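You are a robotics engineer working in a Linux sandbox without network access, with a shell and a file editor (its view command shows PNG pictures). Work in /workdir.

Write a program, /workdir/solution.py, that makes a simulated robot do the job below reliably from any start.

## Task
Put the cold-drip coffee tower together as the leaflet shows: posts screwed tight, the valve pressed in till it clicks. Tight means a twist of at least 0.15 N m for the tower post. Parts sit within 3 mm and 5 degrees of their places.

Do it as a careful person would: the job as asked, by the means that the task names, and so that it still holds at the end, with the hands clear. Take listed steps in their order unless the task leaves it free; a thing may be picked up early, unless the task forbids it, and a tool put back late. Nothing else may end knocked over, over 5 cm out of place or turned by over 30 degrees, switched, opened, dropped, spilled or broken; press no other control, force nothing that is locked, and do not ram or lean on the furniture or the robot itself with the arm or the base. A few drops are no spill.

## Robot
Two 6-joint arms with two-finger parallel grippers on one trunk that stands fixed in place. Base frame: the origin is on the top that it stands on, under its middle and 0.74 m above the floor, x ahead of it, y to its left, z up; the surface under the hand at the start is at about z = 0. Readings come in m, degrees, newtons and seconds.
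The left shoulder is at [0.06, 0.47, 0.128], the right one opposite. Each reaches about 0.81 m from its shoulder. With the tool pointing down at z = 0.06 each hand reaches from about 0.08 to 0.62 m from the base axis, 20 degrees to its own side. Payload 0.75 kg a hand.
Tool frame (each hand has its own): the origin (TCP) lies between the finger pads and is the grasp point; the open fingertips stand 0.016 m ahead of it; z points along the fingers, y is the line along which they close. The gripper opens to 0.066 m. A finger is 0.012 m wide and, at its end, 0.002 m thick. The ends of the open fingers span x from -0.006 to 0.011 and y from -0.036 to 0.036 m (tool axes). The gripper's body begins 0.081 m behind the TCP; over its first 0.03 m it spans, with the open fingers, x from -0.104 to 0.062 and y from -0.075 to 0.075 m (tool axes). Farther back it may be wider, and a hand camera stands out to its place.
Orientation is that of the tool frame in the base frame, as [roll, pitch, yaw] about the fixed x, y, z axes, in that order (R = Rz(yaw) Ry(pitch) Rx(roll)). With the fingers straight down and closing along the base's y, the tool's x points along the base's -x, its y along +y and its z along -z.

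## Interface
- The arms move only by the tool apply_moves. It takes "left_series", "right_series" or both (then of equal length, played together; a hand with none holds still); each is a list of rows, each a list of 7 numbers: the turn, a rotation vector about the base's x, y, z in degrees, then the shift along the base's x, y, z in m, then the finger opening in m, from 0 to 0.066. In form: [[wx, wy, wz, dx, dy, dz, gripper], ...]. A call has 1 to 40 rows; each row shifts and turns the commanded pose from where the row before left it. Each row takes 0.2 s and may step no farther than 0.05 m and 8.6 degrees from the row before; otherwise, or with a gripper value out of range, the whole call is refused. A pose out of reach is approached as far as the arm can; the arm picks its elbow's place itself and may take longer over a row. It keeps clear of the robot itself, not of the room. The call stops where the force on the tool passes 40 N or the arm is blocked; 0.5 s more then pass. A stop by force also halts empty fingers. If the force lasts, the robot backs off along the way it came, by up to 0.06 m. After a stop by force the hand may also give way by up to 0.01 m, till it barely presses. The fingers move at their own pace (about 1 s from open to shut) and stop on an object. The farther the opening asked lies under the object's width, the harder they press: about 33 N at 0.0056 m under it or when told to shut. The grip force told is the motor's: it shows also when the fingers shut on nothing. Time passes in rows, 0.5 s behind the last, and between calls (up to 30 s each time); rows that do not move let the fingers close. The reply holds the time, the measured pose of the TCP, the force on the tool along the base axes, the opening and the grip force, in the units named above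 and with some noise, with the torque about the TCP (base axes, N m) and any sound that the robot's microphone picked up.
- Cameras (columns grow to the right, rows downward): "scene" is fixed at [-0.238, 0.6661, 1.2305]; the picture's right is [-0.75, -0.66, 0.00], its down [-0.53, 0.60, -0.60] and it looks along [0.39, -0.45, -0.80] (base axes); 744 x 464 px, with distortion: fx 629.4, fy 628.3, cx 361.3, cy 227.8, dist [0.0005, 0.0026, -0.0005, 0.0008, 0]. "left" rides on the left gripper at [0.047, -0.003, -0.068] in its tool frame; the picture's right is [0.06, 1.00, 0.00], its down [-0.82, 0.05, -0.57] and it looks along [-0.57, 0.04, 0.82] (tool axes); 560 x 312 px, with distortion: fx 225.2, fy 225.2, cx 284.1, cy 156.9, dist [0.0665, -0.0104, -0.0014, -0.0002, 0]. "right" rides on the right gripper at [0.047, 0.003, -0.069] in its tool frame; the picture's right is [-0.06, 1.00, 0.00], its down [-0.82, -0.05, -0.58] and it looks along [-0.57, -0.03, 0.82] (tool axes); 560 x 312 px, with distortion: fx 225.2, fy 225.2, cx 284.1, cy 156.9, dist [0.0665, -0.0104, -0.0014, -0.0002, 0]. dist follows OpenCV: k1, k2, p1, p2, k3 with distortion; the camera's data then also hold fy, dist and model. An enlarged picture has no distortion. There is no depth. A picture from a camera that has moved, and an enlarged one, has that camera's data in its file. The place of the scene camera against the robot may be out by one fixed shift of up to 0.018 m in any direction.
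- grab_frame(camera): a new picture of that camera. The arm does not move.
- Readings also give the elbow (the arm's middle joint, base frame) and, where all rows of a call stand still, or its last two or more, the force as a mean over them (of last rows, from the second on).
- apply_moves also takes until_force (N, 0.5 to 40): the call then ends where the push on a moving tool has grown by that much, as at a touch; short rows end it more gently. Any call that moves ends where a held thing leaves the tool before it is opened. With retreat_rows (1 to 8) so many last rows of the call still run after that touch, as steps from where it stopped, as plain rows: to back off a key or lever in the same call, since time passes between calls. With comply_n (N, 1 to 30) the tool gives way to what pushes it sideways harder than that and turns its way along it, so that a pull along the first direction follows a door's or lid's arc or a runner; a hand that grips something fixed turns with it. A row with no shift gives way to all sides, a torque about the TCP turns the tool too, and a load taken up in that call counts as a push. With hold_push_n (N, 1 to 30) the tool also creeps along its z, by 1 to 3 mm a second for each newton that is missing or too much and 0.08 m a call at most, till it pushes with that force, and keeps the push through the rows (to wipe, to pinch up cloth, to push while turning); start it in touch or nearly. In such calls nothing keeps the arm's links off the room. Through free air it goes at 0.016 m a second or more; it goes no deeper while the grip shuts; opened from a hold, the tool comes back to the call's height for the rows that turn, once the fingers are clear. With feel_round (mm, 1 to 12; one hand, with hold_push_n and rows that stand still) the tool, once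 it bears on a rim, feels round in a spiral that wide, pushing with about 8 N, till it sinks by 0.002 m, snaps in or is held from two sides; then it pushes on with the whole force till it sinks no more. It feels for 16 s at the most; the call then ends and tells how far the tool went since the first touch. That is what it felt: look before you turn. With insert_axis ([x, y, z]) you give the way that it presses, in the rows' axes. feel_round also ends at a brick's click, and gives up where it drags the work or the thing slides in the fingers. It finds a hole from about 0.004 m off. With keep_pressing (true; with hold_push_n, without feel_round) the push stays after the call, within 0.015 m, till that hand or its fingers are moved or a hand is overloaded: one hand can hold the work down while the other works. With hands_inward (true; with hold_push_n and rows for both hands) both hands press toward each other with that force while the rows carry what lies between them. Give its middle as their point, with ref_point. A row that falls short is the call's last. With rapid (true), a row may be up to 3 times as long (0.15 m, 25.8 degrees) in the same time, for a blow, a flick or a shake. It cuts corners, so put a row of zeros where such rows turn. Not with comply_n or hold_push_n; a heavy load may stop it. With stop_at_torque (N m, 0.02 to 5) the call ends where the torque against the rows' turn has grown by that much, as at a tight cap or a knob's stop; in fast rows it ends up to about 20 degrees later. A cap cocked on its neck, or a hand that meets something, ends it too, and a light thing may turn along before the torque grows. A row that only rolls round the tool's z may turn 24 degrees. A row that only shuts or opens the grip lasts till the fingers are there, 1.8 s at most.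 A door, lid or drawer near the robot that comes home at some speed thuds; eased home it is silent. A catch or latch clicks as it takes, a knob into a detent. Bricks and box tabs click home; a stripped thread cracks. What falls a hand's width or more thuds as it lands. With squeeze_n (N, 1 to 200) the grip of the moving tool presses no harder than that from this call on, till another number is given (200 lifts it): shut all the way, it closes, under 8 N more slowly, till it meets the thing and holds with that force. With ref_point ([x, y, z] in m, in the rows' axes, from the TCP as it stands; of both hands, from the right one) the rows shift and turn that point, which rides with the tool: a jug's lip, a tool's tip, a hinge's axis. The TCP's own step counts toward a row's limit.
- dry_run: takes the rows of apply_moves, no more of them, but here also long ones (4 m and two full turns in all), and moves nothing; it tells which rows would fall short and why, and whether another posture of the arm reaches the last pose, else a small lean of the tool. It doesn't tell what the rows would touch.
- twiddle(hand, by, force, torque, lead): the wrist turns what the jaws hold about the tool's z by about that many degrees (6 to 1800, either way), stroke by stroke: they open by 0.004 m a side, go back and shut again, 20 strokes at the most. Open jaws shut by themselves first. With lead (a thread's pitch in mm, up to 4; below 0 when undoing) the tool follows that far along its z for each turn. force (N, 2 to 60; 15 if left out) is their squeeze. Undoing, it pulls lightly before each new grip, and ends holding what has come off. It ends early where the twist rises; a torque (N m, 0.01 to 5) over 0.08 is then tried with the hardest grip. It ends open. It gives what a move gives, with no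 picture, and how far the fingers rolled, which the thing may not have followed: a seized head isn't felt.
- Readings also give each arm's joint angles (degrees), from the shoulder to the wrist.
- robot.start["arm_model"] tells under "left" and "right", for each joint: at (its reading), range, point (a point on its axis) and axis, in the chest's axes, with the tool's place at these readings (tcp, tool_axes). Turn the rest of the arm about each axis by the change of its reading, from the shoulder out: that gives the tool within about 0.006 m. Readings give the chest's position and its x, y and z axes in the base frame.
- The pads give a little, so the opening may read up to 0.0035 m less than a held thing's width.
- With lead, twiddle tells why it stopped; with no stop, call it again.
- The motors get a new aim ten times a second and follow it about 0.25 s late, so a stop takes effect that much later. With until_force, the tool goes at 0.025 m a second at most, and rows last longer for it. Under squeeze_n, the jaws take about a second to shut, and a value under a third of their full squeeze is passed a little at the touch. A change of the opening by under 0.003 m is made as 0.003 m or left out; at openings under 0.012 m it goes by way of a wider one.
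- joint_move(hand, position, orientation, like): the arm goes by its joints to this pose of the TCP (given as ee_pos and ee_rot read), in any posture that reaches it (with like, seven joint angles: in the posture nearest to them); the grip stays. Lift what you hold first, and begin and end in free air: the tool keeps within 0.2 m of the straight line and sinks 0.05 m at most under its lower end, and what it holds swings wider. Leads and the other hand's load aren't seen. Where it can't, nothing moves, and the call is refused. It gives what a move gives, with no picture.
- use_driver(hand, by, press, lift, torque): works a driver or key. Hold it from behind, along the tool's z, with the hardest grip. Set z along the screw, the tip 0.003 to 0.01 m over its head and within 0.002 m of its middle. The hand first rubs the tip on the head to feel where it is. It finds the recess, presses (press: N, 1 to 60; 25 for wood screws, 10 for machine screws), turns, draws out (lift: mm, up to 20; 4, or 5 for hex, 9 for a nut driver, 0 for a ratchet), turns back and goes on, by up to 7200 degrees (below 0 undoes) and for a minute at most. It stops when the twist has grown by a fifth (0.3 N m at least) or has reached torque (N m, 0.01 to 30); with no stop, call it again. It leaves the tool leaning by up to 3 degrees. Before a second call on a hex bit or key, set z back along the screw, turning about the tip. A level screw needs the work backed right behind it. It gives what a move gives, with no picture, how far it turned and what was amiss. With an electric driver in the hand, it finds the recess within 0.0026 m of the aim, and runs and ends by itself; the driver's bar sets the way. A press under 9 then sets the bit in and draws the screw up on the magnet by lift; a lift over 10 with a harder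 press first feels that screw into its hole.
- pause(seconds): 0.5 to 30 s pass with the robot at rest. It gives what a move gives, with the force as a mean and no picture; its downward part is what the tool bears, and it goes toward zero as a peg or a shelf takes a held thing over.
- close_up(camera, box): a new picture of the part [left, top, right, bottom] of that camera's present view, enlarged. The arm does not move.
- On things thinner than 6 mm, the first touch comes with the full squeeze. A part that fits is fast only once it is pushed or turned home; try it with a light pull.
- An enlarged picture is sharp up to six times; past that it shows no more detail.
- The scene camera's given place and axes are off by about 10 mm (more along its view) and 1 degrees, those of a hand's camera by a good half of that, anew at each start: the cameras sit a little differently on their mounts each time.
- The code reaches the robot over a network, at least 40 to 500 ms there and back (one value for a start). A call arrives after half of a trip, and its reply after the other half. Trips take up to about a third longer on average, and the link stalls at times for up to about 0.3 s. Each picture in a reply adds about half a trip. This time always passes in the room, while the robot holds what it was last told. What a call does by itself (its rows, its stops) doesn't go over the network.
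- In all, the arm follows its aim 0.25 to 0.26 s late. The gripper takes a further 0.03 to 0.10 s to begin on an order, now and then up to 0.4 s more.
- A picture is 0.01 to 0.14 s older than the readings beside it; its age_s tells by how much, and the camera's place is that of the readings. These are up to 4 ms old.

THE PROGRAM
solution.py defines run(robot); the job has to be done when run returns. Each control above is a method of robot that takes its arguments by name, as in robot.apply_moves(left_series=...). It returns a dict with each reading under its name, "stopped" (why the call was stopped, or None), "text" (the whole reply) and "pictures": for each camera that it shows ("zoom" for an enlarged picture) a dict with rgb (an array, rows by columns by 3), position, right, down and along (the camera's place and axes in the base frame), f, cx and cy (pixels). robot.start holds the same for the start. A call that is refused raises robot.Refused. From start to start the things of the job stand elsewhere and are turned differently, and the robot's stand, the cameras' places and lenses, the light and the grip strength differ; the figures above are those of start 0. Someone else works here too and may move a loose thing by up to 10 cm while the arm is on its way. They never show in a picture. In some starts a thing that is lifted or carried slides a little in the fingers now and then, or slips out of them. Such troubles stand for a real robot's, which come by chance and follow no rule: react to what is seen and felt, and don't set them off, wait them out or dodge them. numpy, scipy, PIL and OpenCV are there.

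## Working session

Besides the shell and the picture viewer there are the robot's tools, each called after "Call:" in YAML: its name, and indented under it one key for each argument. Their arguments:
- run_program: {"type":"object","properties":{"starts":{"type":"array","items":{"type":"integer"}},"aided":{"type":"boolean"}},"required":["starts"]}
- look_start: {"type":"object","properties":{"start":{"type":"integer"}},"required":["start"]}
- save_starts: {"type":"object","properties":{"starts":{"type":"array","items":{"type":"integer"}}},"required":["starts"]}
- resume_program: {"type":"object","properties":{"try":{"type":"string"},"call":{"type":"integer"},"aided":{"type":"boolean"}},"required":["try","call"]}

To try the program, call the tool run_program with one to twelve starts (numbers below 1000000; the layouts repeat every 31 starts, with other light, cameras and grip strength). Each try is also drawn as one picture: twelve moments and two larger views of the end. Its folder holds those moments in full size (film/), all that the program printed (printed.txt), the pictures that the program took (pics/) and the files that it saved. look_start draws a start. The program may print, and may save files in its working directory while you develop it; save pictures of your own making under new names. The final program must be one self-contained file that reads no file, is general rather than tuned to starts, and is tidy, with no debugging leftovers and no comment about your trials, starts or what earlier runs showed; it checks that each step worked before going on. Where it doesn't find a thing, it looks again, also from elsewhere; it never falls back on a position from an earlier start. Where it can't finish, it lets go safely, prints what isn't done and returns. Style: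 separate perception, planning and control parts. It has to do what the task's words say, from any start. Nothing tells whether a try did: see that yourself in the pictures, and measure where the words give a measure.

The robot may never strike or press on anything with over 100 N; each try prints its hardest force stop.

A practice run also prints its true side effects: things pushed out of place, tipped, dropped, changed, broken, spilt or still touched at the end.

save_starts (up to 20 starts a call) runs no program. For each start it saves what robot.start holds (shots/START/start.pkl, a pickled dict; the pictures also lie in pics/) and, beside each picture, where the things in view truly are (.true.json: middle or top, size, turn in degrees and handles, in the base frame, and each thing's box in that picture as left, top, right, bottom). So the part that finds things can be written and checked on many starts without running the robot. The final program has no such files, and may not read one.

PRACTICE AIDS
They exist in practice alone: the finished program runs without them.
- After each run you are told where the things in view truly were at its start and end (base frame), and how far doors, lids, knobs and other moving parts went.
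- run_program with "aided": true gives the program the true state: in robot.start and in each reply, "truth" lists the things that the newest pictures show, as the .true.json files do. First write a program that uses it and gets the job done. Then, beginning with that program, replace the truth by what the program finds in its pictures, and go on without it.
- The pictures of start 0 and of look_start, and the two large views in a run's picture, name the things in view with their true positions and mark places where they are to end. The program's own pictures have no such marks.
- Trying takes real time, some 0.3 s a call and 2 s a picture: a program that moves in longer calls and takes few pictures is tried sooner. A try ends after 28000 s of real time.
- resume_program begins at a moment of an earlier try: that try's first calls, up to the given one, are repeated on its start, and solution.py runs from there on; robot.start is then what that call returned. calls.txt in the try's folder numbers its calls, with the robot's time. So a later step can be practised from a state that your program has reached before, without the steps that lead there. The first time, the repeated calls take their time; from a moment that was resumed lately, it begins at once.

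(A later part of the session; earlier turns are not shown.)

Call:
run_program:
  starts: [3,5,11,12,13,14,15,16,17,18,19]
  aided: true

```text
start 3: the program ran to its end; ended at 1609 s after 990 calls; force stops 0; side effects: none; picture: runs/025_start3/film.png
truly, at the start (base frame, m): coffee tower base middle [0.433, -0.027, 0.073], turned 102.0 degrees; coffee carafe middle [0.453, 0.148, 0.036], turned -1.0 degrees; carafe funnel middle [0.14, 0.107, 0.01], turned -71.0 degrees; dark tower shelf middle [0.284, 0.335, 0.015], turned 96.0 degrees; pale tower shelf middle [0.454, 0.339, 0.018], turned -84.0 degrees; grounds cup middle [0.353, -0.353, 0.037], turned 128.0 degrees; filter stone middle [0.251, -0.07, 0.022], turned -107.0 degrees; sprinkler dish middle [0.476, -0.443, 0.01], turned 0.0 degrees; water flask middle [0.147, -0.304, 0.04], turned -57.0 degrees; flask lid middle [0.579, -0.143, 0.014], turned -157.0 degrees; tower post middle [0.117, -0.059, 0.05], turned -96.0 degrees; tower post middle [0.167, -0.137, 0.05], turned -99.0 degrees; tower post middle [0.248, -0.219, 0.05], turned -54.0 degrees; drip valve middle [0.341, -0.217, 0.02], turned -119.0 degrees; leaflet middle [0.641, 0.315, 0.133], turned -90.0 degrees
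truly, at the end (base frame, m): coffee tower base middle [0.441, -0.021, 0.073], turned 102.0 degrees; coffee carafe middle [0.454, -0.017, 0.06], turned 11.0 degrees; carafe funnel middle [0.455, -0.018, 0.099], turned -143.0 degrees; dark tower shelf middle [0.43, -0.024, 0.13], turned 102.0 degrees; pale tower shelf middle [0.43, -0.023, 0.228], turned 102.0 degrees; grounds cup middle [0.456, -0.019, 0.155], turned -29.0 degrees; filter stone middle [0.456, -0.018, 0.161], turned 179.0 degrees; sprinkler dish middle [0.456, -0.018, 0.195], turned -109.0 degrees; water flask middle [0.147, -0.304, 0.04], turned -57.0 degrees; tower post middle [0.469, -0.089, 0.186], turned 115.0 degrees; tower post middle [0.439, 0.052, 0.186], turned -55.0 degrees; tower post middle [0.393, -0.031, 0.186], turned 86.0 degrees; drip valve middle [0.454, -0.018, 0.231], turned 29.0 degrees; leaflet middle [0.641, 0.315, 0.133], turned -90.0 degrees
[308] post: the right arm can't go straight on
[471] post: the left arm can't go straight on
[957] valve: no hand can press the valve
[962] valve: no hand can press the valve
[966] valve: no hand can press the valve
[970] valve: no hand can press the valve
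[974] valve: no hand can press the valve
[978] valve: no hand can press the valve
[982] valve: no hand can press the valve
[986] valve: no hand can press the valve
[990] valve: no hand can press the valve
[990] Stopped: the valve could not be put in its place.
[990] Not done: valve, flask, lid.
[990] real 1767s, in calls 1569s, calls 990, cwd /workdir/runs/025_start3

start 5: the program ran to its end; ended at 1488 s after 909 calls; force stops 0; side effects: none; picture: runs/025_start5/film.png
truly, at the start (base frame, m): coffee tower base middle [0.19, -0.032, 0.073], turned 98.0 degrees; coffee carafe middle [0.458, 0.058, 0.036], turned 143.0 degrees; carafe funnel middle [0.381, 0.182, 0.01], turned -166.0 degrees; dark tower shelf middle [0.119, 0.232, 0.006], turned 141.0 degrees; pale tower shelf middle [0.448, 0.348, 0.018], turned -108.0 degrees; grounds cup middle [0.464, -0.051, 0.037], turned 62.0 degrees; filter stone middle [0.533, -0.421, 0.022], turned 89.0 degrees; sprinkler dish middle [0.318, -0.183, 0.01], turned 5.0 degrees; water flask middle [0.523, -0.16, 0.042], turned -28.0 degrees; flask lid middle [0.18, -0.29, 0.014], turned -94.0 degrees; tower post middle [0.325, -0.079, 0.05], turned -66.0 degrees; tower post middle [0.218, -0.168, 0.05], turned -104.0 degrees; tower post middle [0.363, -0.317, 0.05], turned -116.0 degrees; drip valve middle [0.404, -0.191, 0.015], turned -100.0 degrees; leaflet middle [0.655, 0.327, 0.133], turned -90.0 degrees
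truly, at the end (base frame, m): coffee tower base middle [0.187, -0.036, 0.073], turned 100.0 degrees; coffee carafe middle [0.2, -0.034, 0.06], turned 35.0 degrees; carafe funnel middle [0.2, -0.034, 0.099], turned 156.0 degrees; dark tower shelf middle [0.175, -0.037, 0.13], turned 100.0 degrees; pale tower shelf middle [0.176, -0.037, 0.228], turned 100.0 degrees; grounds cup middle [0.201, -0.032, 0.155], turned -174.0 degrees; filter stone middle [0.201, -0.032, 0.161], turned -154.0 degrees; sprinkler dish middle [0.2, -0.032, 0.195], turned 15.0 degrees; water flask middle [0.201, -0.032, 0.279], turned 99.0 degrees; flask lid middle [0.201, -0.033, 0.326], turned 54.0 degrees; tower post middle [0.188, 0.037, 0.186], turned 77.0 degrees; tower post middle [0.139, -0.044, 0.186], turned 143.0 degrees; tower post middle [0.212, -0.105, 0.186], turned 71.0 degrees; drip valve middle [0.201, -0.033, 0.23], turned 115.0 degrees
[140] funnel: the funnel is not where it was
[909] The tower is built.
[909] real 1689s, in calls 1404s, calls 909, cwd /workdir/runs/025_start5

start 11: the program ran to its end; ended at 1673 s after 558 calls; force stops 0; side effects: none; picture: runs/025_start11/film.png
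truly, at the start (base frame, m): coffee tower base middle [0.154, 0.021, 0.073], turned -82.0 degrees; coffee carafe middle [0.313, 0.228, 0.036], turned 163.0 degrees; carafe funnel middle [0.307, 0.081, 0.01], turned -157.0 degrees; dark tower shelf middle [0.033, 0.228, 0.006], turned -19.0 degrees; pale tower shelf middle [0.338, 0.449, 0.017], turned -119.0 degrees; grounds cup middle [0.123, -0.186, 0.037], turned -121.0 degrees; filter stone middle [0.415, 0.046, 0.022], turned -108.0 degrees; sprinkler dish middle [0.281, -0.25, 0.01], turned -76.0 degrees; water flask middle [0.343, -0.119, 0.042], turned -144.0 degrees; flask lid middle [0.439, -0.344, 0.014], turned 152.0 degrees; tower post middle [0.226, -0.142, 0.05], turned -119.0 degrees; tower post middle [0.277, -0.178, 0.05], turned -92.0 degrees; tower post middle [0.215, -0.204, 0.05], turned -86.0 degrees; drip valve middle [0.487, -0.199, 0.02], turned -82.0 degrees; leaflet middle [0.592, 0.331, 0.133], turned -90.0 degrees
truly, at the end (base frame, m): coffee tower base middle [0.154, 0.021, 0.073], turned -82.0 degrees; coffee carafe middle [0.139, 0.02, 0.06], turned 158.0 degrees; carafe funnel middle [0.307, 0.081, 0.01], turned -157.0 degrees; dark tower shelf middle [0.033, 0.228, 0.006], turned -19.0 degrees; pale tower shelf middle [0.338, 0.449, 0.017], turned -119.0 degrees; grounds cup middle [0.123, -0.186, 0.037], turned -121.0 degrees; filter stone middle [0.415, 0.046, 0.022], turned -108.0 degrees; sprinkler dish middle [0.281, -0.25, 0.01], turned -76.0 degrees; water flask middle [0.343, -0.119, 0.042], turned -144.0 degrees; flask lid middle [0.439, -0.344, 0.014], turned 152.0 degrees; tower post middle [0.226, -0.142, 0.05], turned -119.0 degrees; tower post middle [0.277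, -0.178, 0.05], turned -92.0 degrees; tower post middle [0.215, -0.204, 0.05], turned -86.0 degrees
[251] carafe: the carafe can't be found
[354] carafe: the carafe can't be found
[425] carafe: the carafe can't be found
[524] funnel: no hand can bring the funnel to its place
[530] funnel: no hand can bring the funnel to its place
[534] funnel: no hand can bring the funnel to its place
[538] funnel: no hand can bring the funnel to its place
[542] funnel: no hand can bring the funnel to its place
[546] funnel: no hand can bring the funnel to its place
[550] funnel: no hand can bring the funnel to its place
[554] funnel: no hand can bring the funnel to its place
[558] funnel: no hand can bring the funnel to its place
[558] Stopped: the funnel could not be put in its place.
[558] Not done: funnel, dark shelf, post, post, post, cup, filter stone, sprinkler dish, pale shelf, valve, flask, lid.
[558] real 1501s, in calls 1016s, calls 558, cwd /workdir/runs/025_start11

start 12: the program ran to its end; ended at 1831 s after 1005 calls; force stops 0; side effects: none; picture: runs/025_start12/film.png
truly, at the start (base frame, m): coffee tower base middle [0.418, 0.032, 0.073], turned 162.0 degrees; coffee carafe middle [0.23, 0.071, 0.036], turned -2.0 degrees; carafe funnel middle [0.228, -0.06, 0.01], turned -86.0 degrees; dark tower shelf middle [0.21, 0.323, 0.015], turned 150.0 degrees; pale tower shelf middle [0.475, 0.336, 0.017], turned 79.0 degrees; grounds cup middle [0.33, -0.486, 0.037], turned -17.0 degrees; filter stone middle [0.144, -0.355, 0.022], turned -152.0 degrees; sprinkler dish middle [0.361, -0.351, 0.01], turned 99.0 degrees; water flask middle [0.329, -0.131, 0.04], turned 53.0 degrees; flask lid middle [0.574, -0.408, 0.014], turned 69.0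 degrees; tower post middle [0.187, -0.185, 0.05], turned -75.0 degrees; tower post middle [0.284, -0.231, 0.05], turned -121.0 degrees; tower post middle [0.163, -0.242, 0.05], turned -102.0 degrees; drip valve middle [0.516, -0.233, 0.02], turned 34.0 degrees; leaflet middle [0.654, 0.29, 0.133], turned -90.0 degrees
truly, at the end (base frame, m): coffee tower base middle [0.42, 0.034, 0.073], turned 163.0 degrees; coffee carafe middle [0.425, 0.047, 0.06], turned 146.0 degrees; carafe funnel middle [0.425, 0.046, 0.099], turned 36.0 degrees; dark tower shelf middle [0.417, 0.023, 0.13], turned 163.0 degrees; pale tower shelf middle [0.416, 0.023, 0.228], turned 163.0 degrees; grounds cup middle [0.424, 0.049, 0.155], turned 39.0 degrees; filter stone middle [0.425, 0.05, 0.161], turned 11.0 degrees; sprinkler dish middle [0.424, 0.049, 0.195], turned -140.0 degrees; water flask middle [0.424, 0.047, 0.279], turned 85.0 degrees; flask lid middle [0.424, 0.046, 0.326], turned 61.0 degrees; tower post middle [0.493, 0.026, 0.186], turned -53.0 degrees; tower post middle [0.355, 0.068, 0.186], turned 26.0 degrees; tower post middle [0.406, -0.012, 0.186], turned 76.0 degrees; drip valve middle [0.424, 0.047, 0.23], turned 92.0 degrees
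[1005] The tower is built.
[1005] real 1880s, in calls 1698s, calls 1005, cwd /workdir/runs/025_start12

start 13: the program ran to its end; ended at 1076 s after 665 calls; force stops 0; side effects: none; picture: runs/025_start13/film.png
truly, at the start (base frame, m): coffee tower base middle [0.443, 0.052, 0.073], turned -178.0 degrees; coffee carafe middle [0.464, 0.194, 0.036], turned -59.0 degrees; carafe funnel middle [0.35, -0.111, 0.01], turned -62.0 degrees; dark tower shelf middle [0.228, 0.292, 0.018], turned -81.0 degrees; pale tower shelf middle [0.433, 0.415, 0.014], turned 165.0 degrees; grounds cup middle [0.646, -0.302, 0.037], turned -170.0 degrees; filter stone middle [0.284, 0.009, 0.022], turned -155.0 degrees; sprinkler dish middle [0.59, -0.093, 0.01], turned 175.0 degrees; water flask middle [0.232, -0.397, 0.04], turned -36.0 degrees; flask lid middle [0.34, -0.439, 0.014], turned -50.0 degrees; tower post middle [0.151, -0.088, 0.05], turned -52.0 degrees; tower post middle [0.367, -0.236, 0.05], turned -85.0 degrees; tower post middle [0.271, -0.19, 0.05], turned -119.0 degrees; drip valve middle [0.648, -0.202, 0.02], turned 24.0 degrees; leaflet middle [0.654, 0.29, 0.133], turned -90.0 degrees
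truly, at the end (base frame, m): coffee tower base middle [0.447, 0.062, 0.073], turned -176.0 degrees; coffee carafe middle [0.447, 0.074, 0.06], turned -41.0 degrees; carafe funnel middle [0.448, 0.074, 0.099], turned -18.0 degrees; dark tower shelf middle [0.448, 0.051, 0.13], turned -176.0 degrees; pale tower shelf middle [0.433, 0.415, 0.014], turned 165.0 degrees; grounds cup middle [0.646, -0.302, 0.037], turned -170.0 degrees; filter stone middle [0.284, 0.009, 0.022], turned -155.0 degrees; sprinkler dish middle [0.59, -0.093, 0.01], turned 175.0 degrees; water flask middle [0.232, -0.397, 0.04], turned -36.0 degrees; flask lid middle [0.34, -0.439, 0.014], turned -50.0 degrees; tower post middle [0.518, 0.081, 0.186], turned 73.0 degrees; tower post middle [0.451, 0.014, 0.191], turned 50.0 degrees; tower post middle [0.375, 0.071, 0.186], turned -120.0 degrees; drip valve middle [0.648, -0.202, 0.02], turned 24.0 degrees
[563] post: there is no room to take the post this way
[578] post: there is no room to take the post this way
[590] post: there is no room to take the post this way
[602] post: there is no room to take the post this way
[615] post: there is no room to take the post this way
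[627] post: there is no room to take the post this way
[640] post: there is no room to take the post this way
[652] post: there is no room to take the post this way
[663] post: there is no room to take the post this way
[663] Stopped: the post could not be put in its place.
[665] Not done: post, cup, filter stone, sprinkler dish, pale shelf, valve, flask, lid.
[665] real 1122s, in calls 968s, calls 665, cwd /workdir/runs/025_start13

start 14: the program ran to its end; ended at 620 s after 395 calls; force stops 0; side effects: wj drip shelf low is still touched; picture: runs/025_start14/film.png
truly, at the start (base frame, m): coffee tower base middle [0.237, -0.08, 0.073], turned -88.0 degrees; coffee carafe middle [0.366, 0.122, 0.036], turned -28.0 degrees; carafe funnel middle [0.383, -0.121, 0.01], turned 171.0 degrees; dark tower shelf middle [0.163, 0.237, 0.013], turned 82.0 degrees; pale tower shelf middle [0.363, 0.321, 0.018], turned -85.0 degrees; grounds cup middle [0.306, -0.309, 0.037], turned 179.0 degrees; filter stone middle [0.219, -0.338, 0.022], turned 166.0 degrees; sprinkler dish middle [0.515, -0.432, 0.01], turned 110.0 degrees; water flask middle [0.498, -0.212, 0.04], turned -59.0 degrees; flask lid middle [0.287, -0.429, 0.014], turned -59.0 degrees; tower post middle [0.108, -0.15, 0.05], turned -105.0 degrees; tower post middle [0.195, -0.244, 0.05], turned -106.0 degrees; tower post middle [0.206, -0.406, 0.05], turned -55.0 degrees; drip valve middle [0.606, -0.209, 0.02], turned 130.0 degrees; leaflet middle [0.591, 0.178, 0.133], turned -86.0 degrees
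truly, at the end (base frame, m): coffee tower base middle [0.237, -0.08, 0.073], turned -88.0 degrees; coffee carafe middle [0.224, -0.081, 0.06], turned -114.0 degrees; carafe funnel middle [0.225, -0.081, 0.099], turned -1.0 degrees; dark tower shelf middle [0.25, -0.088, 0.197], turned -88.0 degrees; pale tower shelf middle [0.363, 0.321, 0.018], turned -85.0 degrees; grounds cup middle [0.306, -0.309, 0.037], turned 179.0 degrees; filter stone middle [0.219, -0.338, 0.022], turned 166.0 degrees; sprinkler dish middle [0.515, -0.432, 0.01], turned 110.0 degrees; water flask middle [0.498, -0.212, 0.04], turned -59.0 degrees; flask lid middle [0.287, -0.429, 0.014], turned -59.0 degrees; tower post middle [0.108, -0.15, 0.05], turned -105.0 degrees; tower post middle [0.195, -0.244, 0.05], turned -106.0 degrees; tower post middle [0.206, -0.406, 0.05], turned -55.0 degrees; drip valve middle [0.606, -0.209, 0.02], turned 130.0 degrees; leaflet middle [0.591, 0.178, 0.133], turned -86.0 degrees
[246] dark shelf: the dark shelf doesn't go into its place
[358] dark shelf: the dark shelf doesn't go into its place
[364] dark shelf: the dark shelf can't be set down as it is held
[369] dark shelf: the dark shelf can't be set down as it is held
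[374] dark shelf: the dark shelf can't be set down as it is held
[379] dark shelf: the dark shelf can't be set down as it is held
[384] dark shelf: the dark shelf can't be set down as it is held
[389] dark shelf: the dark shelf can't be set down as it is held
[394] dark shelf: the dark shelf can't be set down as it is held
[394] Stopped: the dark shelf could not be put in its place.
[395] Stopped: the dark shelf can't be set down as it is held.
[395] Not done: dark shelf, post, post, post, cup, filter stone, sprinkler dish, pale shelf, valve, flask, lid.
[395] real 794s, in calls 591s, calls 395, cwd /workdir/runs/025_start14

start 15: the program ran to its end; ended at 1042 s after 554 calls; force stops 0; side effects: none; picture: runs/025_start15/film.png
truly, at the start (base frame, m): coffee tower base middle [0.303, -0.048, 0.073], turned 79.0 degrees; coffee carafe middle [0.104, 0.114, 0.036], turned -178.0 degrees; carafe funnel middle [0.253, 0.17, 0.01], turned -180.0 degrees; dark tower shelf middle [0.256, 0.377, 0.019], turned -125.0 degrees; pale tower shelf middle [0.42, 0.34, 0.018], turned -90.0 degrees; grounds cup middle [0.301, -0.464, 0.037], turned 93.0 degrees; filter stone middle [0.431, -0.428, 0.022], turned 128.0 degrees; sprinkler dish middle [0.134, -0.11, 0.01], turned 155.0 degrees; water flask middle [0.32, -0.317, 0.04], turned 69.0 degrees; flask lid middle [0.509, -0.107, 0.014], turned 47.0 degrees; tower post middle [0.356, -0.222, 0.05], turned -51.0 degrees; tower post middle [0.213, -0.186, 0.05], turned -56.0 degrees; tower post middle [0.199, -0.258, 0.05], turned -64.0 degrees; drip valve middle [0.46, 0.001, 0.02], turned 116.0 degrees
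truly, at the end (base frame, m): coffee tower base middle [0.303, -0.048, 0.073], turned 79.0 degrees; coffee carafe middle [0.316, -0.052, 0.06], turned -126.0 degrees; carafe funnel middle [0.316, -0.052, 0.099], turned -54.0 degrees; dark tower shelf middle [0.31, 0.338, 0.019], turned -137.0 degrees; pale tower shelf middle [0.42, 0.34, 0.018], turned -90.0 degrees; grounds cup middle [0.301, -0.464, 0.037], turned 93.0 degrees; filter stone middle [0.431, -0.428, 0.022], turned 128.0 degrees; sprinkler dish middle [0.134, -0.11, 0.01], turned 155.0 degrees; water flask middle [0.32, -0.317, 0.04], turned 69.0 degrees; flask lid middle [0.509, -0.107, 0.014], turned 47.0 degrees; tower post middle [0.356, -0.222, 0.05], turned -51.0 degrees; tower post middle [0.213, -0.186, 0.05], turned -56.0 degrees; tower post middle [0.199, -0.258, 0.05], turned -64.0 degrees; drip valve middle [0.46, 0.001, 0.02], turned 116.0 degrees; leaflet middle [0.633, 0.302, 0.133], turned -84.0 degrees
[48] carafe: stopped in row 5 (right hand): the held thing left the tool; the commanded pose is now the measured one
[142] dark shelf: stopped in row 7 (left hand): the held thing left the tool; the commanded pose is now the measured one
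[194] dark shelf: the dark shelf can't be found
[246] dark shelf: the dark shelf can't be found
[299] dark shelf: the dark shelf can't be found
[349] dark shelf: the dark shelf can't be found
[400] dark shelf: the dark shelf can't be found
[451] dark shelf: the dark shelf can't be found
[501] dark shelf: the dark shelf can't be found
[551] dark shelf: the dark shelf can't be found
[551] Stopped: the dark shelf could not be put in its place.
[554] Not done: dark shelf, post, post, post, cup, filter stone, sprinkler dish, pale shelf, valve, flask, lid.
[554] real 938s, in calls 685s, calls 554, cwd /workdir/runs/025_start15

start 16: the program ran to its end; ended at 1317 s after 819 calls; force stops 0; side effects: none; picture: runs/025_start16/film.png
truly, at the start (base frame, m): coffee tower base middle [0.311, -0.05, 0.073], turned -87.0 degrees; coffee carafe middle [0.158, 0.12, 0.036], turned -49.0 degrees; carafe funnel middle [0.13, -0.02, 0.01], turned -128.0 degrees; dark tower shelf middle [0.177, 0.31, 0.015], turned -170.0 degrees; pale tower shelf middle [0.37, 0.29, 0.018], turned -90.0 degrees; grounds cup middle [0.311, -0.256, 0.037], turned -10.0 degrees; filter stone middle [0.45, -0.532, 0.022], turned -10.0 degrees; sprinkler dish middle [0.073, -0.277, 0.01], turned -106.0 degrees; water flask middle [0.456, -0.167, 0.042], turned -64.0 degrees; flask lid middle [0.301, -0.388, 0.014], turned 117.0 degrees; tower post middle [0.108, -0.121, 0.05], turned -66.0 degrees; tower post middle [0.155, -0.237, 0.05], turned -120.0 degrees; tower post middle [0.198, -0.297, 0.05], turned -86.0 degrees; drip valve middle [0.535, -0.325, 0.02], turned 19.0 degrees; leaflet middle [0.55, 0.199, 0.133], turned -87.0 degrees
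truly, at the end (base frame, m): coffee tower base middle [0.313, -0.049, 0.073], turned -89.0 degrees; coffee carafe middle [0.299, -0.05, 0.06], turned -69.0 degrees; carafe funnel middle [0.299, -0.05, 0.099], turned -77.0 degrees; dark tower shelf middle [0.325, -0.05, 0.13], turned -89.0 degrees; pale tower shelf middle [0.325, -0.05, 0.228], turned -88.0 degrees; grounds cup middle [0.3, -0.05, 0.155], turned 119.0 degrees; filter stone middle [0.301, -0.05, 0.161], turned 123.0 degrees; sprinkler dish middle [0.301, -0.05, 0.195], turned 36.0 degrees; water flask middle [0.3, -0.05, 0.279], turned -68.0 degrees; flask lid middle [0.301, -0.05, 0.326], turned 71.0 degrees; tower post middle [0.297, 0.022, 0.186], turned -57.0 degrees; tower post middle [0.301, -0.122, 0.186], turned 143.0 degrees; tower post middle [0.361, -0.048, 0.186], turned 149.0 degrees; drip valve middle [0.299, -0.05, 0.23], turned 78.0 degrees; leaflet middle [0.55, 0.199, 0.133], turned -87.0 degrees
[576] filter stone: the filter stone is not where it was
[819] The tower is built.
[819] real 1403s, in calls 1178s, calls 819, cwd /workdir/runs/025_start16

start 17: the program ran to its end; ended at 1633 s after 879 calls; force stops 0; side effects: none; picture: runs/025_start17/film.png
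truly, at the start (base frame, m): coffee tower base middle [0.412, 0.058, 0.073], turned 179.0 degrees; coffee carafe middle [0.178, 0.024, 0.036], turned 39.0 degrees; carafe funnel middle [0.201, 0.163, 0.01], turned 31.0 degrees; dark tower shelf middle [0.236, 0.334, 0.014], turned -57.0 degrees; pale tower shelf middle [0.455, 0.404, 0.013], turned 70.0 degrees; grounds cup middle [0.262, -0.447, 0.037], turned -29.0 degrees; filter stone middle [0.177, -0.181, 0.022], turned 156.0 degrees; sprinkler dish middle [0.481, -0.428, 0.01], turned -37.0 degrees; water flask middle [0.374, -0.181, 0.04], turned 24.0 degrees; flask lid middle [0.648, -0.254, 0.014], turned 155.0 degrees; tower post middle [0.244, -0.084, 0.05], turned -73.0 degrees; tower post middle [0.266, -0.139, 0.05], turned -91.0 degrees; tower post middle [0.182, -0.321, 0.05], turned -83.0 degrees; drip valve middle [0.362, -0.469, 0.02], turned 3.0 degrees; leaflet middle [0.654, 0.306, 0.133], turned -89.0 degrees
truly, at the end (base frame, m): coffee tower base middle [0.416, 0.063, 0.073], turned 179.0 degrees; coffee carafe middle [0.416, 0.077, 0.06], turned -173.0 degrees; carafe funnel middle [0.417, 0.076, 0.099], turned -5.0 degrees; dark tower shelf middle [0.415, 0.052, 0.13], turned 178.0 degrees; pale tower shelf middle [0.416, 0.051, 0.228], turned 179.0 degrees; grounds cup middle [0.417, 0.077, 0.155], turned -7.0 degrees; filter stone middle [0.418, 0.077, 0.161], turned -175.0 degrees; sprinkler dish middle [0.418, 0.078, 0.195], turned 156.0 degrees; water flask middle [0.417, 0.077, 0.279], turned 92.0 degrees; flask lid middle [0.417, 0.075, 0.326], turned 153.0 degrees; tower post middle [0.489, 0.075, 0.186], turned -108.0 degrees; tower post middle [0.345, 0.079, 0.186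], turned -102.0 degrees; tower post middle [0.415, 0.015, 0.186], turned -119.0 degrees; drip valve middle [0.416, 0.077, 0.23], turned -96.0 degrees; leaflet middle [0.654, 0.306, 0.133], turned -89.0 degrees
[879] The tower is built.
[879] real 1725s, in calls 1556s, calls 879, cwd /workdir/runs/025_start17

start 18: the program ran to its end; ended at 246 s after 130 calls; force stops 0; side effects: none; picture: runs/025_start18/film.png
truly, at the start (base frame, m): coffee tower base middle [0.324, -0.035, 0.073], turned 98.0 degrees; coffee carafe middle [0.373, 0.165, 0.036], turned 50.0 degrees; carafe funnel middle [0.131, 0.159, 0.01], turned 159.0 degrees; dark tower shelf middle [0.281, 0.432, 0.009], turned 93.0 degrees; pale tower shelf middle [0.42, 0.341, 0.018], turned -93.0 degrees; grounds cup middle [0.311, -0.325, 0.037], turned 168.0 degrees; filter stone middle [0.167, -0.204, 0.022], turned -129.0 degrees; sprinkler dish middle [0.374, -0.471, 0.01], turned -1.0 degrees; water flask middle [0.522, -0.012, 0.04], turned -157.0 degrees; flask lid middle [0.458, -0.49, 0.014], turned 157.0 degrees; tower post middle [0.339, -0.238, 0.05], turned -56.0 degrees; tower post middle [0.383, -0.317, 0.05], turned -51.0 degrees; tower post middle [0.262, -0.239, 0.05], turned -85.0 degrees; drip valve middle [0.543, -0.374, 0.02], turned 103.0 degrees
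truly, at the end (base frame, m): coffee tower base middle [0.324, -0.035, 0.073], turned 98.0 degrees; coffee carafe middle [0.338, -0.034, 0.06], turned -44.0 degrees; carafe funnel middle [0.338, -0.034, 0.099], turned 176.0 degrees; dark tower shelf middle [0.281, 0.432, 0.009], turned 93.0 degrees; pale tower shelf middle [0.42, 0.341, 0.018], turned -93.0 degrees; grounds cup middle [0.311, -0.325, 0.037], turned 168.0 degrees; filter stone middle [0.167, -0.204, 0.022], turned -129.0 degrees; sprinkler dish middle [0.374, -0.471, 0.01], turned -1.0 degrees; water flask middle [0.522, -0.012, 0.04], turned -157.0 degrees; flask lid middle [0.458, -0.49, 0.014], turned 157.0 degrees; tower post middle [0.339, -0.238, 0.05], turned -56.0 degrees; tower post middle [0.383, -0.317, 0.05], turned -51.0 degrees; tower post middle [0.262, -0.239, 0.05], turned -85.0 degrees; drip valve middle [0.543, -0.374, 0.02], turned 103.0 degrees
[96] dark shelf: no hand can bring the dark shelf to its place
[102] dark shelf: no hand can bring the dark shelf to its place
[106] dark shelf: no hand can bring the dark shelf to its place
[110] dark shelf: no hand can bring the dark shelf to its place
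[114] dark shelf: no hand can bring the dark shelf to its place
[118] dark shelf: no hand can bring the dark shelf to its place
[122] dark shelf: no hand can bring the dark shelf to its place
[126] dark shelf: no hand can bring the dark shelf to its place
[130] dark shelf: no hand can bring the dark shelf to its place
[130] Stopped: the dark shelf could not be put in its place.
[130] Not done: dark shelf, post, post, post, cup, filter stone, sprinkler dish, pale shelf, valve, flask, lid.
[130] real 354s, in calls 163s, calls 130, cwd /workdir/runs/025_start18

start 19: the program ran to its end; ended at 722 s after 550 calls; force stops 0; side effects: wj drip shelf low is still touched; picture: runs/025_start19/film.png
truly, at the start (base frame, m): coffee tower base middle [0.379, -0.069, 0.073], turned -45.0 degrees; coffee carafe middle [0.4, 0.117, 0.036], turned 63.0 degrees; carafe funnel middle [0.167, 0.039, 0.01], turned 62.0 degrees; dark tower shelf middle [0.209, 0.325, 0.017], turned 20.0 degrees; pale tower shelf middle [0.473, 0.333, 0.017], turned 83.0 degrees; grounds cup middle [0.542, -0.124, 0.037], turned -84.0 degrees; filter stone middle [0.224, -0.323, 0.022], turned -79.0 degrees; sprinkler dish middle [0.265, -0.46, 0.01], turned -180.0 degrees; water flask middle [0.189, -0.15, 0.04], turned 53.0 degrees; flask lid middle [0.644, -0.308, 0.014], turned -158.0 degrees; tower post middle [0.331, -0.223, 0.05], turned -76.0 degrees; tower post middle [0.293, -0.363, 0.05], turned -66.0 degrees; tower post middle [0.37, -0.418, 0.05], turned -127.0 degrees; drip valve middle [0.399, -0.517, 0.02], turned 61.0 degrees; leaflet middle [0.654, 0.24, 0.133], turned -90.0 degrees
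truly, at the end (base frame, m): coffee tower base middle [0.379, -0.069, 0.073], turned -45.0 degrees; coffee carafe middle [0.369, -0.078, 0.06], turned 54.0 degrees; carafe funnel middle [0.37, -0.078, 0.099], turned -6.0 degrees; dark tower shelf middle [0.391, -0.07, 0.252], turned -46.0 degrees; pale tower shelf middle [0.473, 0.333, 0.017], turned 83.0 degrees; grounds cup middle [0.542, -0.124, 0.037], turned -84.0 degrees; filter stone middle [0.224, -0.323, 0.022], turned -79.0 degrees; sprinkler dish middle [0.265, -0.46, 0.01], turned -180.0 degrees; water flask middle [0.189, -0.15, 0.04], turned 53.0 degrees; flask lid middle [0.644, -0.308, 0.014], turned -158.0 degrees; tower post middle [0.331, -0.223, 0.05], turned -76.0 degrees; tower post middle [0.293, -0.363, 0.05], turned -66.0 degrees; tower post middle [0.37, -0.418, 0.05], turned -127.0 degrees; drip valve middle [0.399, -0.517, 0.02], turned 61.0 degrees
[160] carafe: the carafe doesn't go into its place
[392] dark shelf: the dark shelf doesn't go into its place
[498] dark shelf: the dark shelf doesn't go into its place
[506] dark shelf: the dark shelf can't be set down as it is held
[514] dark shelf: the dark shelf can't be set down as it is held
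[521] dark shelf: the dark shelf can't be set down as it is held
[528] dark shelf: the dark shelf can't be set down as it is held
[535] dark shelf: the dark shelf can't be set down as it is held
[542] dark shelf: the dark shelf can't be set down as it is held
[549] dark shelf: the dark shelf can't be set down as it is held
[549] Stopped: the dark shelf could not be put in its place.
[550] Stopped: the dark shelf can't be set down as it is held.
[550] Not done: dark shelf, post, post, post, cup, filter stone, sprinkler dish, pale shelf, valve, flask, lid.
[550] real 916s, in calls 729s, calls 550, cwd /workdir/runs/025_start19
```

```bash
cd /workdir; for s in 14 19; do echo "== $s"; grep -E "in hand|PRINT|takes|lowered|  take|errand|PUT|CHECK|LOOKED|VERIFY|base \[" runs/025_start$s/log.txt | sed 's/ \+/ /g; s/ [0-9]*s [0-9]*\]/]/' | cut -c1-150 | grep -v "in hand" | head -34; done
```

```text
== 14
[33] base [238.9 -88.6 74.4] err[ 1.9 -8.6 1.4] tilt 0.2/0
[33] errand 1.1 left 10 direct
[34] take left carafe 64 (0, 0) lean 10 yaw 45
[43] taken, opening 0.0522
[51] VERIFY None err[ 2.3 -6.9 0. ] tilt 0.0/0
[54] LOOKED ON err[ 2.9 -4.5 3.1] tilt 0.7/2 support err[ 2.3 -6.5 0.2] tilt 0.1/0
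[58] lowered to 3.8
[59] takes False [-0.6 0.9 4.3] [ 0.3 0.3 -0. ] drop 0.0
[66] LOOKED ON err[ 1.8 -3.3 3.6] tilt 0.3/1 support err[ 2.3 -6.9 0.1] tilt 0.0/0
[68] lowered to 8.2
[69] takes False [-0.2 0.4 8.4] [ 0.2 -0.2 -0. ] drop 0.0
[80] lowered to 6.7
[81] takes False [ 2.4 -0.1 6.8] [-0.1 -0.3 0. ] drop 0.0
[85] VERIFY None err[ 2. -5.2 0. ] tilt 0.0/0
[88] LOOKED ON err[ 2.5 -4.2 1.6] tilt 0.2/1 support err[ 2.4 -6.4 0.1] tilt 0.0/0
[95] lowered to 1.8
[96] takes True [-1.3 1.5 2.3] [-0.3 -0.1 0. ] drop 0.0
[100] takes True [ 0.1 -1.2 2.3] [-0.6 -0.3 0. ] drop 0
[100] CHECK carafe True [ 0.5 -1.9 1.2] [-0.6 -0.3 0. ]
[100] errand 0.9 right 0 direct
[101] take right funnel 14 (0, 0) lean 0 yaw 0
[109] taken, opening 0.0562
[123] lowered to -0.2
[124] takes True [ 0.5 0.6 -0.2] [ 0.3 -0. 0. ] drop 0.0
[128] takes True [ 0.8 0.7 -0.1] [0.7 0.2 0. ] drop 0
[128] CHECK funnel True [ 0.8 0.7 -0.1] [0.5 0.1 0. ]
[128] errand 1.0 left 10 direct
[129] take left dark shelf 8 (-26, 0) lean 10 yaw 0
[138] taken, opening 0.054
[150] lowered to 25.4
[151] takes False [-0.4 -0.3 25.7] [-1. -0.2 0. ] drop 0.0
[158] LOOKED ON err[ 1.8 -1.2 4.3] tilt 0.3/1 support err[ 3.1 -7.7 -0. ] tilt 0.0/0
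[158] VERIFY None err[ 3.1 -7.7 -0. ] tilt 0.0/0
[165] lowered to 25.6
== 19
[35] base [391.1 -70.8 73.5] err[12.1 -1.8 0.5] tilt 0.1/0
[35] errand 2.5 right 40 direct
[35] take right carafe 64 (0, 0) lean 40 yaw 45
[47] taken, opening 0.0513
[61] lowered to 3.4
[62] takes False [-0.8 0.3 3.7] [-1. 2.3 0. ] drop 0.0
[69] LOOKED ON err[15.3 0.4 0.2] tilt 1.7/2 support err[11.7 -2.1 0.1] tilt 0.1/0
[80] lowered to 4.0
[81] takes False [ 1.7 -0. 3.8] [-2.5 1.7 0. ] drop 0.0
[95] lowered to 4.1
[96] takes False [3.9 1. 4.4] [-1.3 -0.3 -0. ] drop 0.0
[104] lowered to 6.1
[105] takes False [-0.4 4. 5.9] [1. 0.3 0. ] drop 0.0
[111] LOOKED ON err[15.7 1.6 1.3] tilt 0.4/1 support err[11.7 -2.2 0. ] tilt 0.0/0
[121] lowered to 6.1
[122] takes False [ 0.2 -0.4 5.9] [-0.5 0.8 0. ] drop 0.0
[132] lowered to 1.9
[133] takes False [3.9 5. 1.5] [ 1.1 -0.1 0. ] drop 0.0
[142] lowered to 6.8
[143] takes False [-2.6 -0.1 6.6] [-0.9 2.1 0. ] drop 0.0
[150] LOOKED ON err[16. 0.7 1.7] tilt 0.2/2 support err[11.7 -2.2 0.1] tilt 0.1/0
[158] lowered to 5.7
[159] takes False [ 2.5 -1. 5.7] [-1.3 0.5 0. ] drop 0.0
[160] PRINT carafe: the carafe doesn't go into its place
[181] lowered to 2.7
[182] takes False [3. 2.6 3.3] [ 1.4 -2. -0. ] drop 0.0
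[189] LOOKED ON err[13.7 0.1 1.8] tilt 1.2/1 support err[11.8 -2. 0. ] tilt 0.1/0
[195] lowered to 5.2
[196] takes False [-0.2 0.5 5.4] [-0.8 1.1 0. ] drop 0.0
[209] lowered to 5.7
[210] takes False [4.4 2.9 1.5] [ 0.2 -0.3 -0. ] drop 0.0
[221] lowered to 5.8
[222] takes False [-1.7 1.8 6. ] [-2. 2.4 0. ] drop 0.0
[229] LOOKED ON err[15.6 1. 2.1] tilt 1.5/2 support err[11.8 -2.1 0. ] tilt 0.1/0
```

```bash
cd /workdir && sed -n '1,140p' runs/025_start14/log.txt | grep -v -E "travel|glide|grip" | sed 's/ \+/ /g; s/ [0-9]*s [0-9]*\]/]/' | cut -c1-260 | head -64
```

```text
[8] find; lost: ['rack']
[10] fingers True 0.69 2
[10] shot left f231 3.0s base:N 0.90/0.89/54, post:N 0.46/0.76, post:Y 0.95/1.00/18, post:Y 0.85/0.49/1, funnel:Y 0.67/0.49/12, carafe:N 0.83/0.54/52, flask:Y 0.57/0.97/7, cup:Y 0.60/0.86/8 | err[ 8.6 -24.3 3.3] tilt 0.7/0
[12] fingers True 0.74 1
[12] shot left f231 0.9s base:N 0.89/0.93/63, post:Y 0.87/1.00/15, post:N 0.94/1.00/66, post:Y 0.87/0.60/27, filter:Y 0.94/1.00/3, cup:Y 0.80/1.00/1 | err[ 4.6 -18.7 3.7] tilt 0.6/0
[14] fingers True 0.68 4
[14] shot left f231 1.1s base:N 0.93/0.97/69, post:Y 0.67/0.26/2, post:Y 0.75/1.00/14, post:? 0.35/0.52, filter:N 0.91/0.70/140, funnel:N 0.86/1.00/213, carafe:? 0.27/0.34, flask:N 0.43/1.00, cup:N 0.86/1.00/199 | err[ 4.2 -18.7 3.8] tilt 0.6/0
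[16] fingers True 0.83 2
[16] shot left f231 0.7s base:N 0.86/1.00/104, dark s:Y 0.56/1.00/16, pale s:Y 0.56/0.63/17, post:Y 0.60/0.87/9, post:N 0.90/1.00/267, post:N 0.70/0.94/129, carafe:? 0.43/0.22, flask:N 0.53/0.88, cup:Y 0.62/0.58/2 | err[ 5.2 -15.4 4. ] tilt 0.6/0
[18] fingers True 0.76 1
[18] shot left f231 0.9s base:N 0.83/0.85/125, dark s:N 0.60/0.91/152, pale s:N 0.36/1.00, post:Y 0.61/0.66/4, carafe:N 0.40/1.00, flask:Y 0.66/1.00/18 | err[ 5.1 -14.5 4. ] tilt 0.6/0
[20] fingers True 0.81 0
[20] shot left f231 0.0s pale s:? 0.44/0.54 | err[ 5.1 -14.5 3.9] tilt 0.6/0
[23] fingers True 0.71 4
[23] shot right f231 1.1s base:Y 0.89/1.00/16, dark s:Y 0.83/0.78/6, pale s:N 0.55/1.00/50, post:Y 0.68/0.40/15, funnel:N 0.43/0.76, carafe:N 0.50/1.00, flask:N 0.75/1.00/86 | err[ 3.8 -8.8 6.5] tilt 0.6/0
[25] fingers True 0.78 1
[25] shot right f231 0.4s base:Y 0.91/0.99/4, post:N 0.82/1.00/127, funnel:N 0.35/0.92, carafe:N 0.45/0.94, flask:Y 0.65/1.00/13, cup:Y 0.73/0.92/30 | err[ 2.9 -7.8 5.6] tilt 0.6/0
[27] fingers True 0.77 5
[27] shot right f231 0.6s base:Y 0.85/0.90/13, dark s:Y 0.82/0.51/6, pale s:Y 0.87/1.00/16, post:N 0.91/1.00/136, post:Y 0.80/0.76/18, carafe:N 0.78/0.82/242 | err[ 1.3 -7.4 4.9] tilt 0.5/0
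[29] fingers True 0.72 6
[29] shot right f231 0.6s base:Y 0.80/0.92/6, dark s:Y 0.83/0.32/4, pale s:Y 0.87/0.42/5, post:N 0.93/1.00/128, carafe:Y 0.61/0.88/29 | err[ 1.7 -7.7 4.2] tilt 0.3/0
[31] fingers True 0.85 17
[31] shot right f231 0.9s base:Y 0.80/0.79/6, pale s:Y 0.77/0.97/3, post:Y 0.84/1.00/15, post:Y 0.91/1.00/32, filter:Y 0.84/1.00/22, funnel:N 0.31/1.00, sprink:Y 0.93/1.00/22, carafe:N 0.82/0.94/104, flask:N 0.91/1.00/114, cup:Y 0.66/1.00/27 | err[ 1.5 -8.1 3.
[33] fingers True 0.84 2
[33] shot right f231 0.8s post:Y 0.97/1.00/22, post:Y 1.00/0.50/5, post:Y 1.00/0.43/3, filter:Y 0.91/0.84/8, sprink:Y 0.94/0.91/0, lid:Y 0.87/1.00/16, carafe:Y 0.83/0.38/13, flask:Y 0.84/1.00/21, cup:Y 0.83/0.40/30 | err[ 1.6 -7.8 3. ] tilt 0.4/0
[33] DISOWN carafe
[33] LOSE carafe
[33] DISOWN funnel
[33] LOSE funnel
[33] find; lost: []
[33] base [238.9 -88.6 74.4] err[ 1.9 -8.6 1.4] tilt 0.2/0
[33] leaflet [582.4 160.8 132.2] 
[33] rack [305.1 285. 6. ] 
[33] block [ 406.6 -295.2 13. ] 
[33] carafe [371.7 116.3 36.1] err[ 5.7 -5.7 0.1] tilt 0.0/0
[33] funnel [ 385.6 -131.1 10.2] err[ 2.6 -10.1 0.2] tilt 0.0/0
[33] dark shelf [167.1 228.4 14.9] err[ 4.1 -8.6 1.9] tilt 7.3/7
[33] post [ 206.1 -415.6 49.9] err[ 0.1 -9.6 -0.1] tilt 0.0/0
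[33] post [ 112.1 -159.9 49.9] err[ 4.1 -9.9 -0.1] tilt 0.0/0
[33] post [ 196.8 -252.9 49.9] err[ 1.8 -8.9 -0.1] tilt 0.0/0
[33] cup [ 307.8 -320.6 37.1] err[ 1.8 -11.6 0.1] tilt 0.0/0
[33] filter stone [ 219.7 -346.7 21.7] err[ 0.7 -8.7 -0.3] tilt 0.0/0
[33] sprinkler dish [ 515.7 -443.9 9.9] err[ 0.7 -11.9 -0.1] tilt 0.0/0
[33] pale shelf [368.1 311.8 20.8] err[ 5.1 -9.2 2.8] tilt 0.3/0
[33] valve [ 609.1 -222.2 20. ] err[ 3.1 -13.2 -0. ] tilt 0.0/0
[33] flask [ 501.3 -224. 40.3] err[ 3.3 -12. 0.3] tilt 0.1/0
[33] lid [ 286.6 -439.6 14. ] err[ -0.4 -10.6 0. ] tilt 0.0/0
[33] left offsets [-1.2 -0.6 0.7 2.2 -2.1 -2.1] foot [ 2.1 1.8 -0.4 0.2 3.1 -6.5] cam [ 3. -2.3 -0.3 -5.3 -6.1 -1.4]
[33] right offsets [-0.4 -0.3 0.2 0.9 0.3 1.7] foot [ 1.6 -8.2 1.1 3.1 0.8 -1.2] cam [ 1.7 -3. -10.2 0.9 -1.9 5.8]
[33] STATE step 0 carafe
[33] errand 1.1 left 10 direct
[34] take left carafe 64 (0, 0) lean 10 yaw 45
[37] shot left f437 0.5s carafe:Y 0.92/0.94/44, pale s:? 0.32/0.35 | err[ 7.5 -2.9 -0.1] tilt 0.2/0
[37] fingers True 0.78 1
[40] shot left f427 0.4s carafe:Y 0.88/0.92/24, pale s:? 0.28/0.14 | err[ 6.1 -2.9 0. ] tilt 0.2/0
[43] taken, opening 0.0522
[45] shot left f318 0.3s carafe:Y 0.84/0.89/1, pale s:Y 0.82/0.31/30 | err[ 5.4 -4.4 0.7] tilt 0.5/0
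[45] in hand [ 1.9 -0.3 -3.4] [ 0.6 0.2 -0.1]
[47] shot left f316 0.4s carafe:Y 0.81/0.90/0, base:? 0.84/0.10/82, post:Y 0.82/0.47/11, flask:? 0.52/0.19, cup:Y 0.64/0.42/2 | err[ 2.4 -3.5 4.2] tilt 0.8/0
[47] in hand [ 1.8 -0.4 -3.4] [ 0.6 0.1 -0.1]
[50] shot left f318 0.3s carafe:Y 0.83/0.90/0, base:? 0.71/0.17, funnel:? 0.29/0.21 | err[ 2. -3.4 3.6] tilt 0.6/2
[50] in hand [ 1.8 -0.4 -3.5] [ 0.6 -0.4 -0.1]
[51] shot scene f1896 0.5s base:? 0.52/0.25, carafe:? 0.87/0.23, post:Y 1.00/0.32/15, post:Y 0.94/1.00/41, post:Y 0.96/0.72/7, filter:Y 0.81/0.59/14, funnel:Y 1.00/0.25/4, flask:Y 0.91/0.26/12 | err[ 1.9 -3.1 3.7] tilt 0.6/2
[51] VERIFY None err[ 2.3 -6.9 0. ] tilt 0.0/0
```

```bash
cd /workdir && cat src/40_estimate.py
```

```text
@dataclass(eq=False)
class Unknown:
    """Some numbers that are believed to be near zero, within `doubt`."""
    doubt: np.ndarray
    value: np.ndarray
    index: np.ndarray


def moved_to(slopes, lever):
    """Slopes of a nudge, restated for an origin that lies `lever` away."""
    moved = slopes.copy()
    moved[:3] -= cross_matrix(lever) @ slopes[3:]
    return moved


class Place:
    """A pose, given against a parent place up to an unknown nudge."""

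    def __init__(self, parent, nominal, unknown=None):
        self.parent, self.nominal, self.unknown = parent, nominal, unknown

    @property
    def local(self):
        return nudged(self.nominal, self.unknown.value) if self.unknown else self.nominal

    def locate(self, known):
        """The pose in the base frame, the slopes of its nudge, and the unknowns' indices that these are for."""
        if self not in known:
            known[self] = self._locate(known)
        return known[self]

    def _locate(self, known):
        parent, slopes, index = (np.eye(4), np.zeros((6, 0)), np.zeros(0, int))
        if self.parent:
            parent, slopes, index = self.parent.locate(known)
        pose = parent @ self.local
        slopes = moved_to(slopes, pose[:3, 3] - parent[:3, 3])
        if self.unknown:
            slopes = np.hstack([slopes, np.kron(np.eye(2), parent[:3, :3])])
            index = np.concatenate([index, self.unknown.index])
        return pose, slopes, index

    @property
    def pose(self):
        return self.locate({})[0]


class Flaws:
    """How an arm truly stands against its readings: its foot is a little off, and so is each joint."""
    FOOT = [2.5 * MM, 2 * MM, 0.8 * MM, 0.1 * DEG, 0.2 * DEG, 0.3 * DEG]
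    JOINTS = np.array([0.8, 0.7, 0.7, 2.5, 1.8, 2.5]) * DEG

    def __init__(self, hand, estimate):
        self.hand = hand
        self.foot = Place(None, np.eye(4), estimate.unknown(self.FOOT))
        self.offsets = estimate.unknown(self.JOINTS)

    def links(self, q):
        """The true poses of the links and the tool at these readings."""
        return list(self.foot.local @ np.array(link_poses(self.hand, q + self.offsets.value)))

    def readings(self, tool):
        """The readings at which the tool truly has this pose."""
        return joints_for(self.hand, inverse(self.foot.local) @ tool) - self.offsets.value


class Stance(Place):
    """The tool's true place at one reading of the joints; its own nudge is what the flaws don't explain."""
    DOUBT = [0.25 * MM] * 3 + [0.08 * DEG] * 3

    def __init__(self, flaws, q, estimate):
        super().__init__(flaws.foot, None, estimate.unknown(self.DOUBT))
        self.flaws, self.q = flaws, q

    def _locate(self, known):
        foot, slopes, index = self.parent.locate(known)
        links = self.flaws.links(self.q)
        tcp = links[-1][:3, 3]
        slopes = np.hstack([moved_to(slopes, tcp - foot[:3, 3]), joint_twists(links, tcp), np.eye(6)])
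        index = np.concatenate([index, self.flaws.offsets.index, self.unknown.index])
        return nudged(links[-1], self.unknown.value), slopes, index


def relate(viewer, place, known):
    """One place in another's axes: the pose, the slopes of its nudge, and their unknowns' indices."""
    viewer_pose, viewer_slopes, viewer_index = viewer.locate(known)
    pose, slopes, index = place.locate(known)
    slopes = np.hstack([slopes, -moved_to(viewer_slopes, pose[:3, 3] - viewer_pose[:3, 3])])
    index, column = np.unique(np.concatenate([index, viewer_index]), return_inverse=True)
    slopes = np.kron(np.eye(2), viewer_pose[:3, :3].T) @ slopes @ np.eye(len(index))[column]
    return inverse(viewer_pose) @ pose, slopes, index


@dataclass(eq=False)
class Sighting:
    camera: Place
    place: Place
    match: Match
    thing: object
    misfit: float = 0.0


class Estimate:
    """The least-squares account of all sightings: where things are, and how arms and cameras err."""
    FADING = 0.25

    def __init__(self):
        self.unknowns, self.sightings = [], []
        self.covariance = np.zeros((0, 0))
        self.earlier_values, self.earlier_information = np.zeros(0), np.zeros((0, 0))

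    def unknown(self, doubt):
        doubt = np.array(doubt, float)
        self.unknowns.append(Unknown(doubt, 0 * doubt, len(self.covariance) + np.arange(len(doubt))))
        self.covariance = linalg.block_diag(self.covariance, np.diag(doubt ** 2))
        return self.unknowns[-1]

    def expect(self, viewer, place):
        """One place's pose in another's axes, and the spread of that."""
        pose, slopes, index = relate(viewer, place, {})
        return pose, slopes @ self.covariance[np.ix_(index, index)] @ slopes.T

    def _residual(self, sighting, known):
        pose, slopes, index = relate(sighting.camera, sighting.place, known)
        match = sighting.match
        residual = match.weights @ nudge_between(match.pose, pose, sighting.thing.shape.round) - match.pull
        return residual, match.weights @ slopes, index

    def add(self, sighting, limit):
        """Takes a sighting in at once, unless it goes against what is known by more than the limit."""
        residual, slopes, index = self._residual(sighting, {})
        shared = self.covariance[:, index] @ slopes.T
        expected = np.linalg.inv(slopes @ shared[index] + np.eye(6))
        sighting.misfit = residual @ expected @ residual
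        if sighting.misfit > limit:
            return False
        self.sightings.append(sighting)
        self.covariance -= shared @ expected @ shared.T
        self._step(-shared @ expected @ residual)
        return True

    def _step(self, step):
        for unknown in self.unknowns:
            unknown.value = unknown.value + step[unknown.index]

    def solve(self, rounds=2):
        """Weighs all sightings anew, giving less weight to those that disagree with the rest."""
        doubt = np.concatenate([unknown.doubt for unknown in self.unknowns])
        fresh = doubt[len(self.earlier_values):]
        for _ in range(rounds):
            information = linalg.block_diag(self.earlier_information, np.diag(fresh ** -2.0))
            values = np.concatenate([unknown.value for unknown in self.unknowns])
            demand = information @ (np.append(self.earlier_values, 0 * fresh) - values)
            known = {}
            for sighting in self.sightings:
                residual, slopes, index = self._residual(sighting, known)
                sighting.misfit = residual @ residual
                weighted = slopes.T / (1 + (sighting.misfit / 20) ** 2)
                information[np.ix_(index, index)] += weighted @ slopes
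                demand[index] -= weighted @ residual
            scale = np.outer(doubt, doubt)
            self.covariance = np.linalg.inv(information * scale) * scale
            self._step(self.covariance @ demand)

    def sum_up(self, unknowns):
        """Keeps what the sightings tell of these unknowns, a little faded, and forgets all else."""
        index = np.concatenate([unknown.index for unknown in unknowns])
        doubt = np.concatenate([unknown.doubt for unknown in unknowns])
        scale = np.outer(doubt, doubt)
        information = (1 - self.FADING) * np.linalg.inv(self.covariance[np.ix_(index, index)] / scale)
        information += self.FADING * np.eye(len(index))
        self.covariance, self.earlier_information = np.linalg.inv(information) * scale, information / scale
        self.earlier_values = np.concatenate([unknown.value for unknown in unknowns])
        self.unknowns, self.sightings = unknowns, []
        for unknown, new_index in zip(unknowns, np.arange(len(index)).reshape(-1, 6)):
            unknown.index = new_index
```

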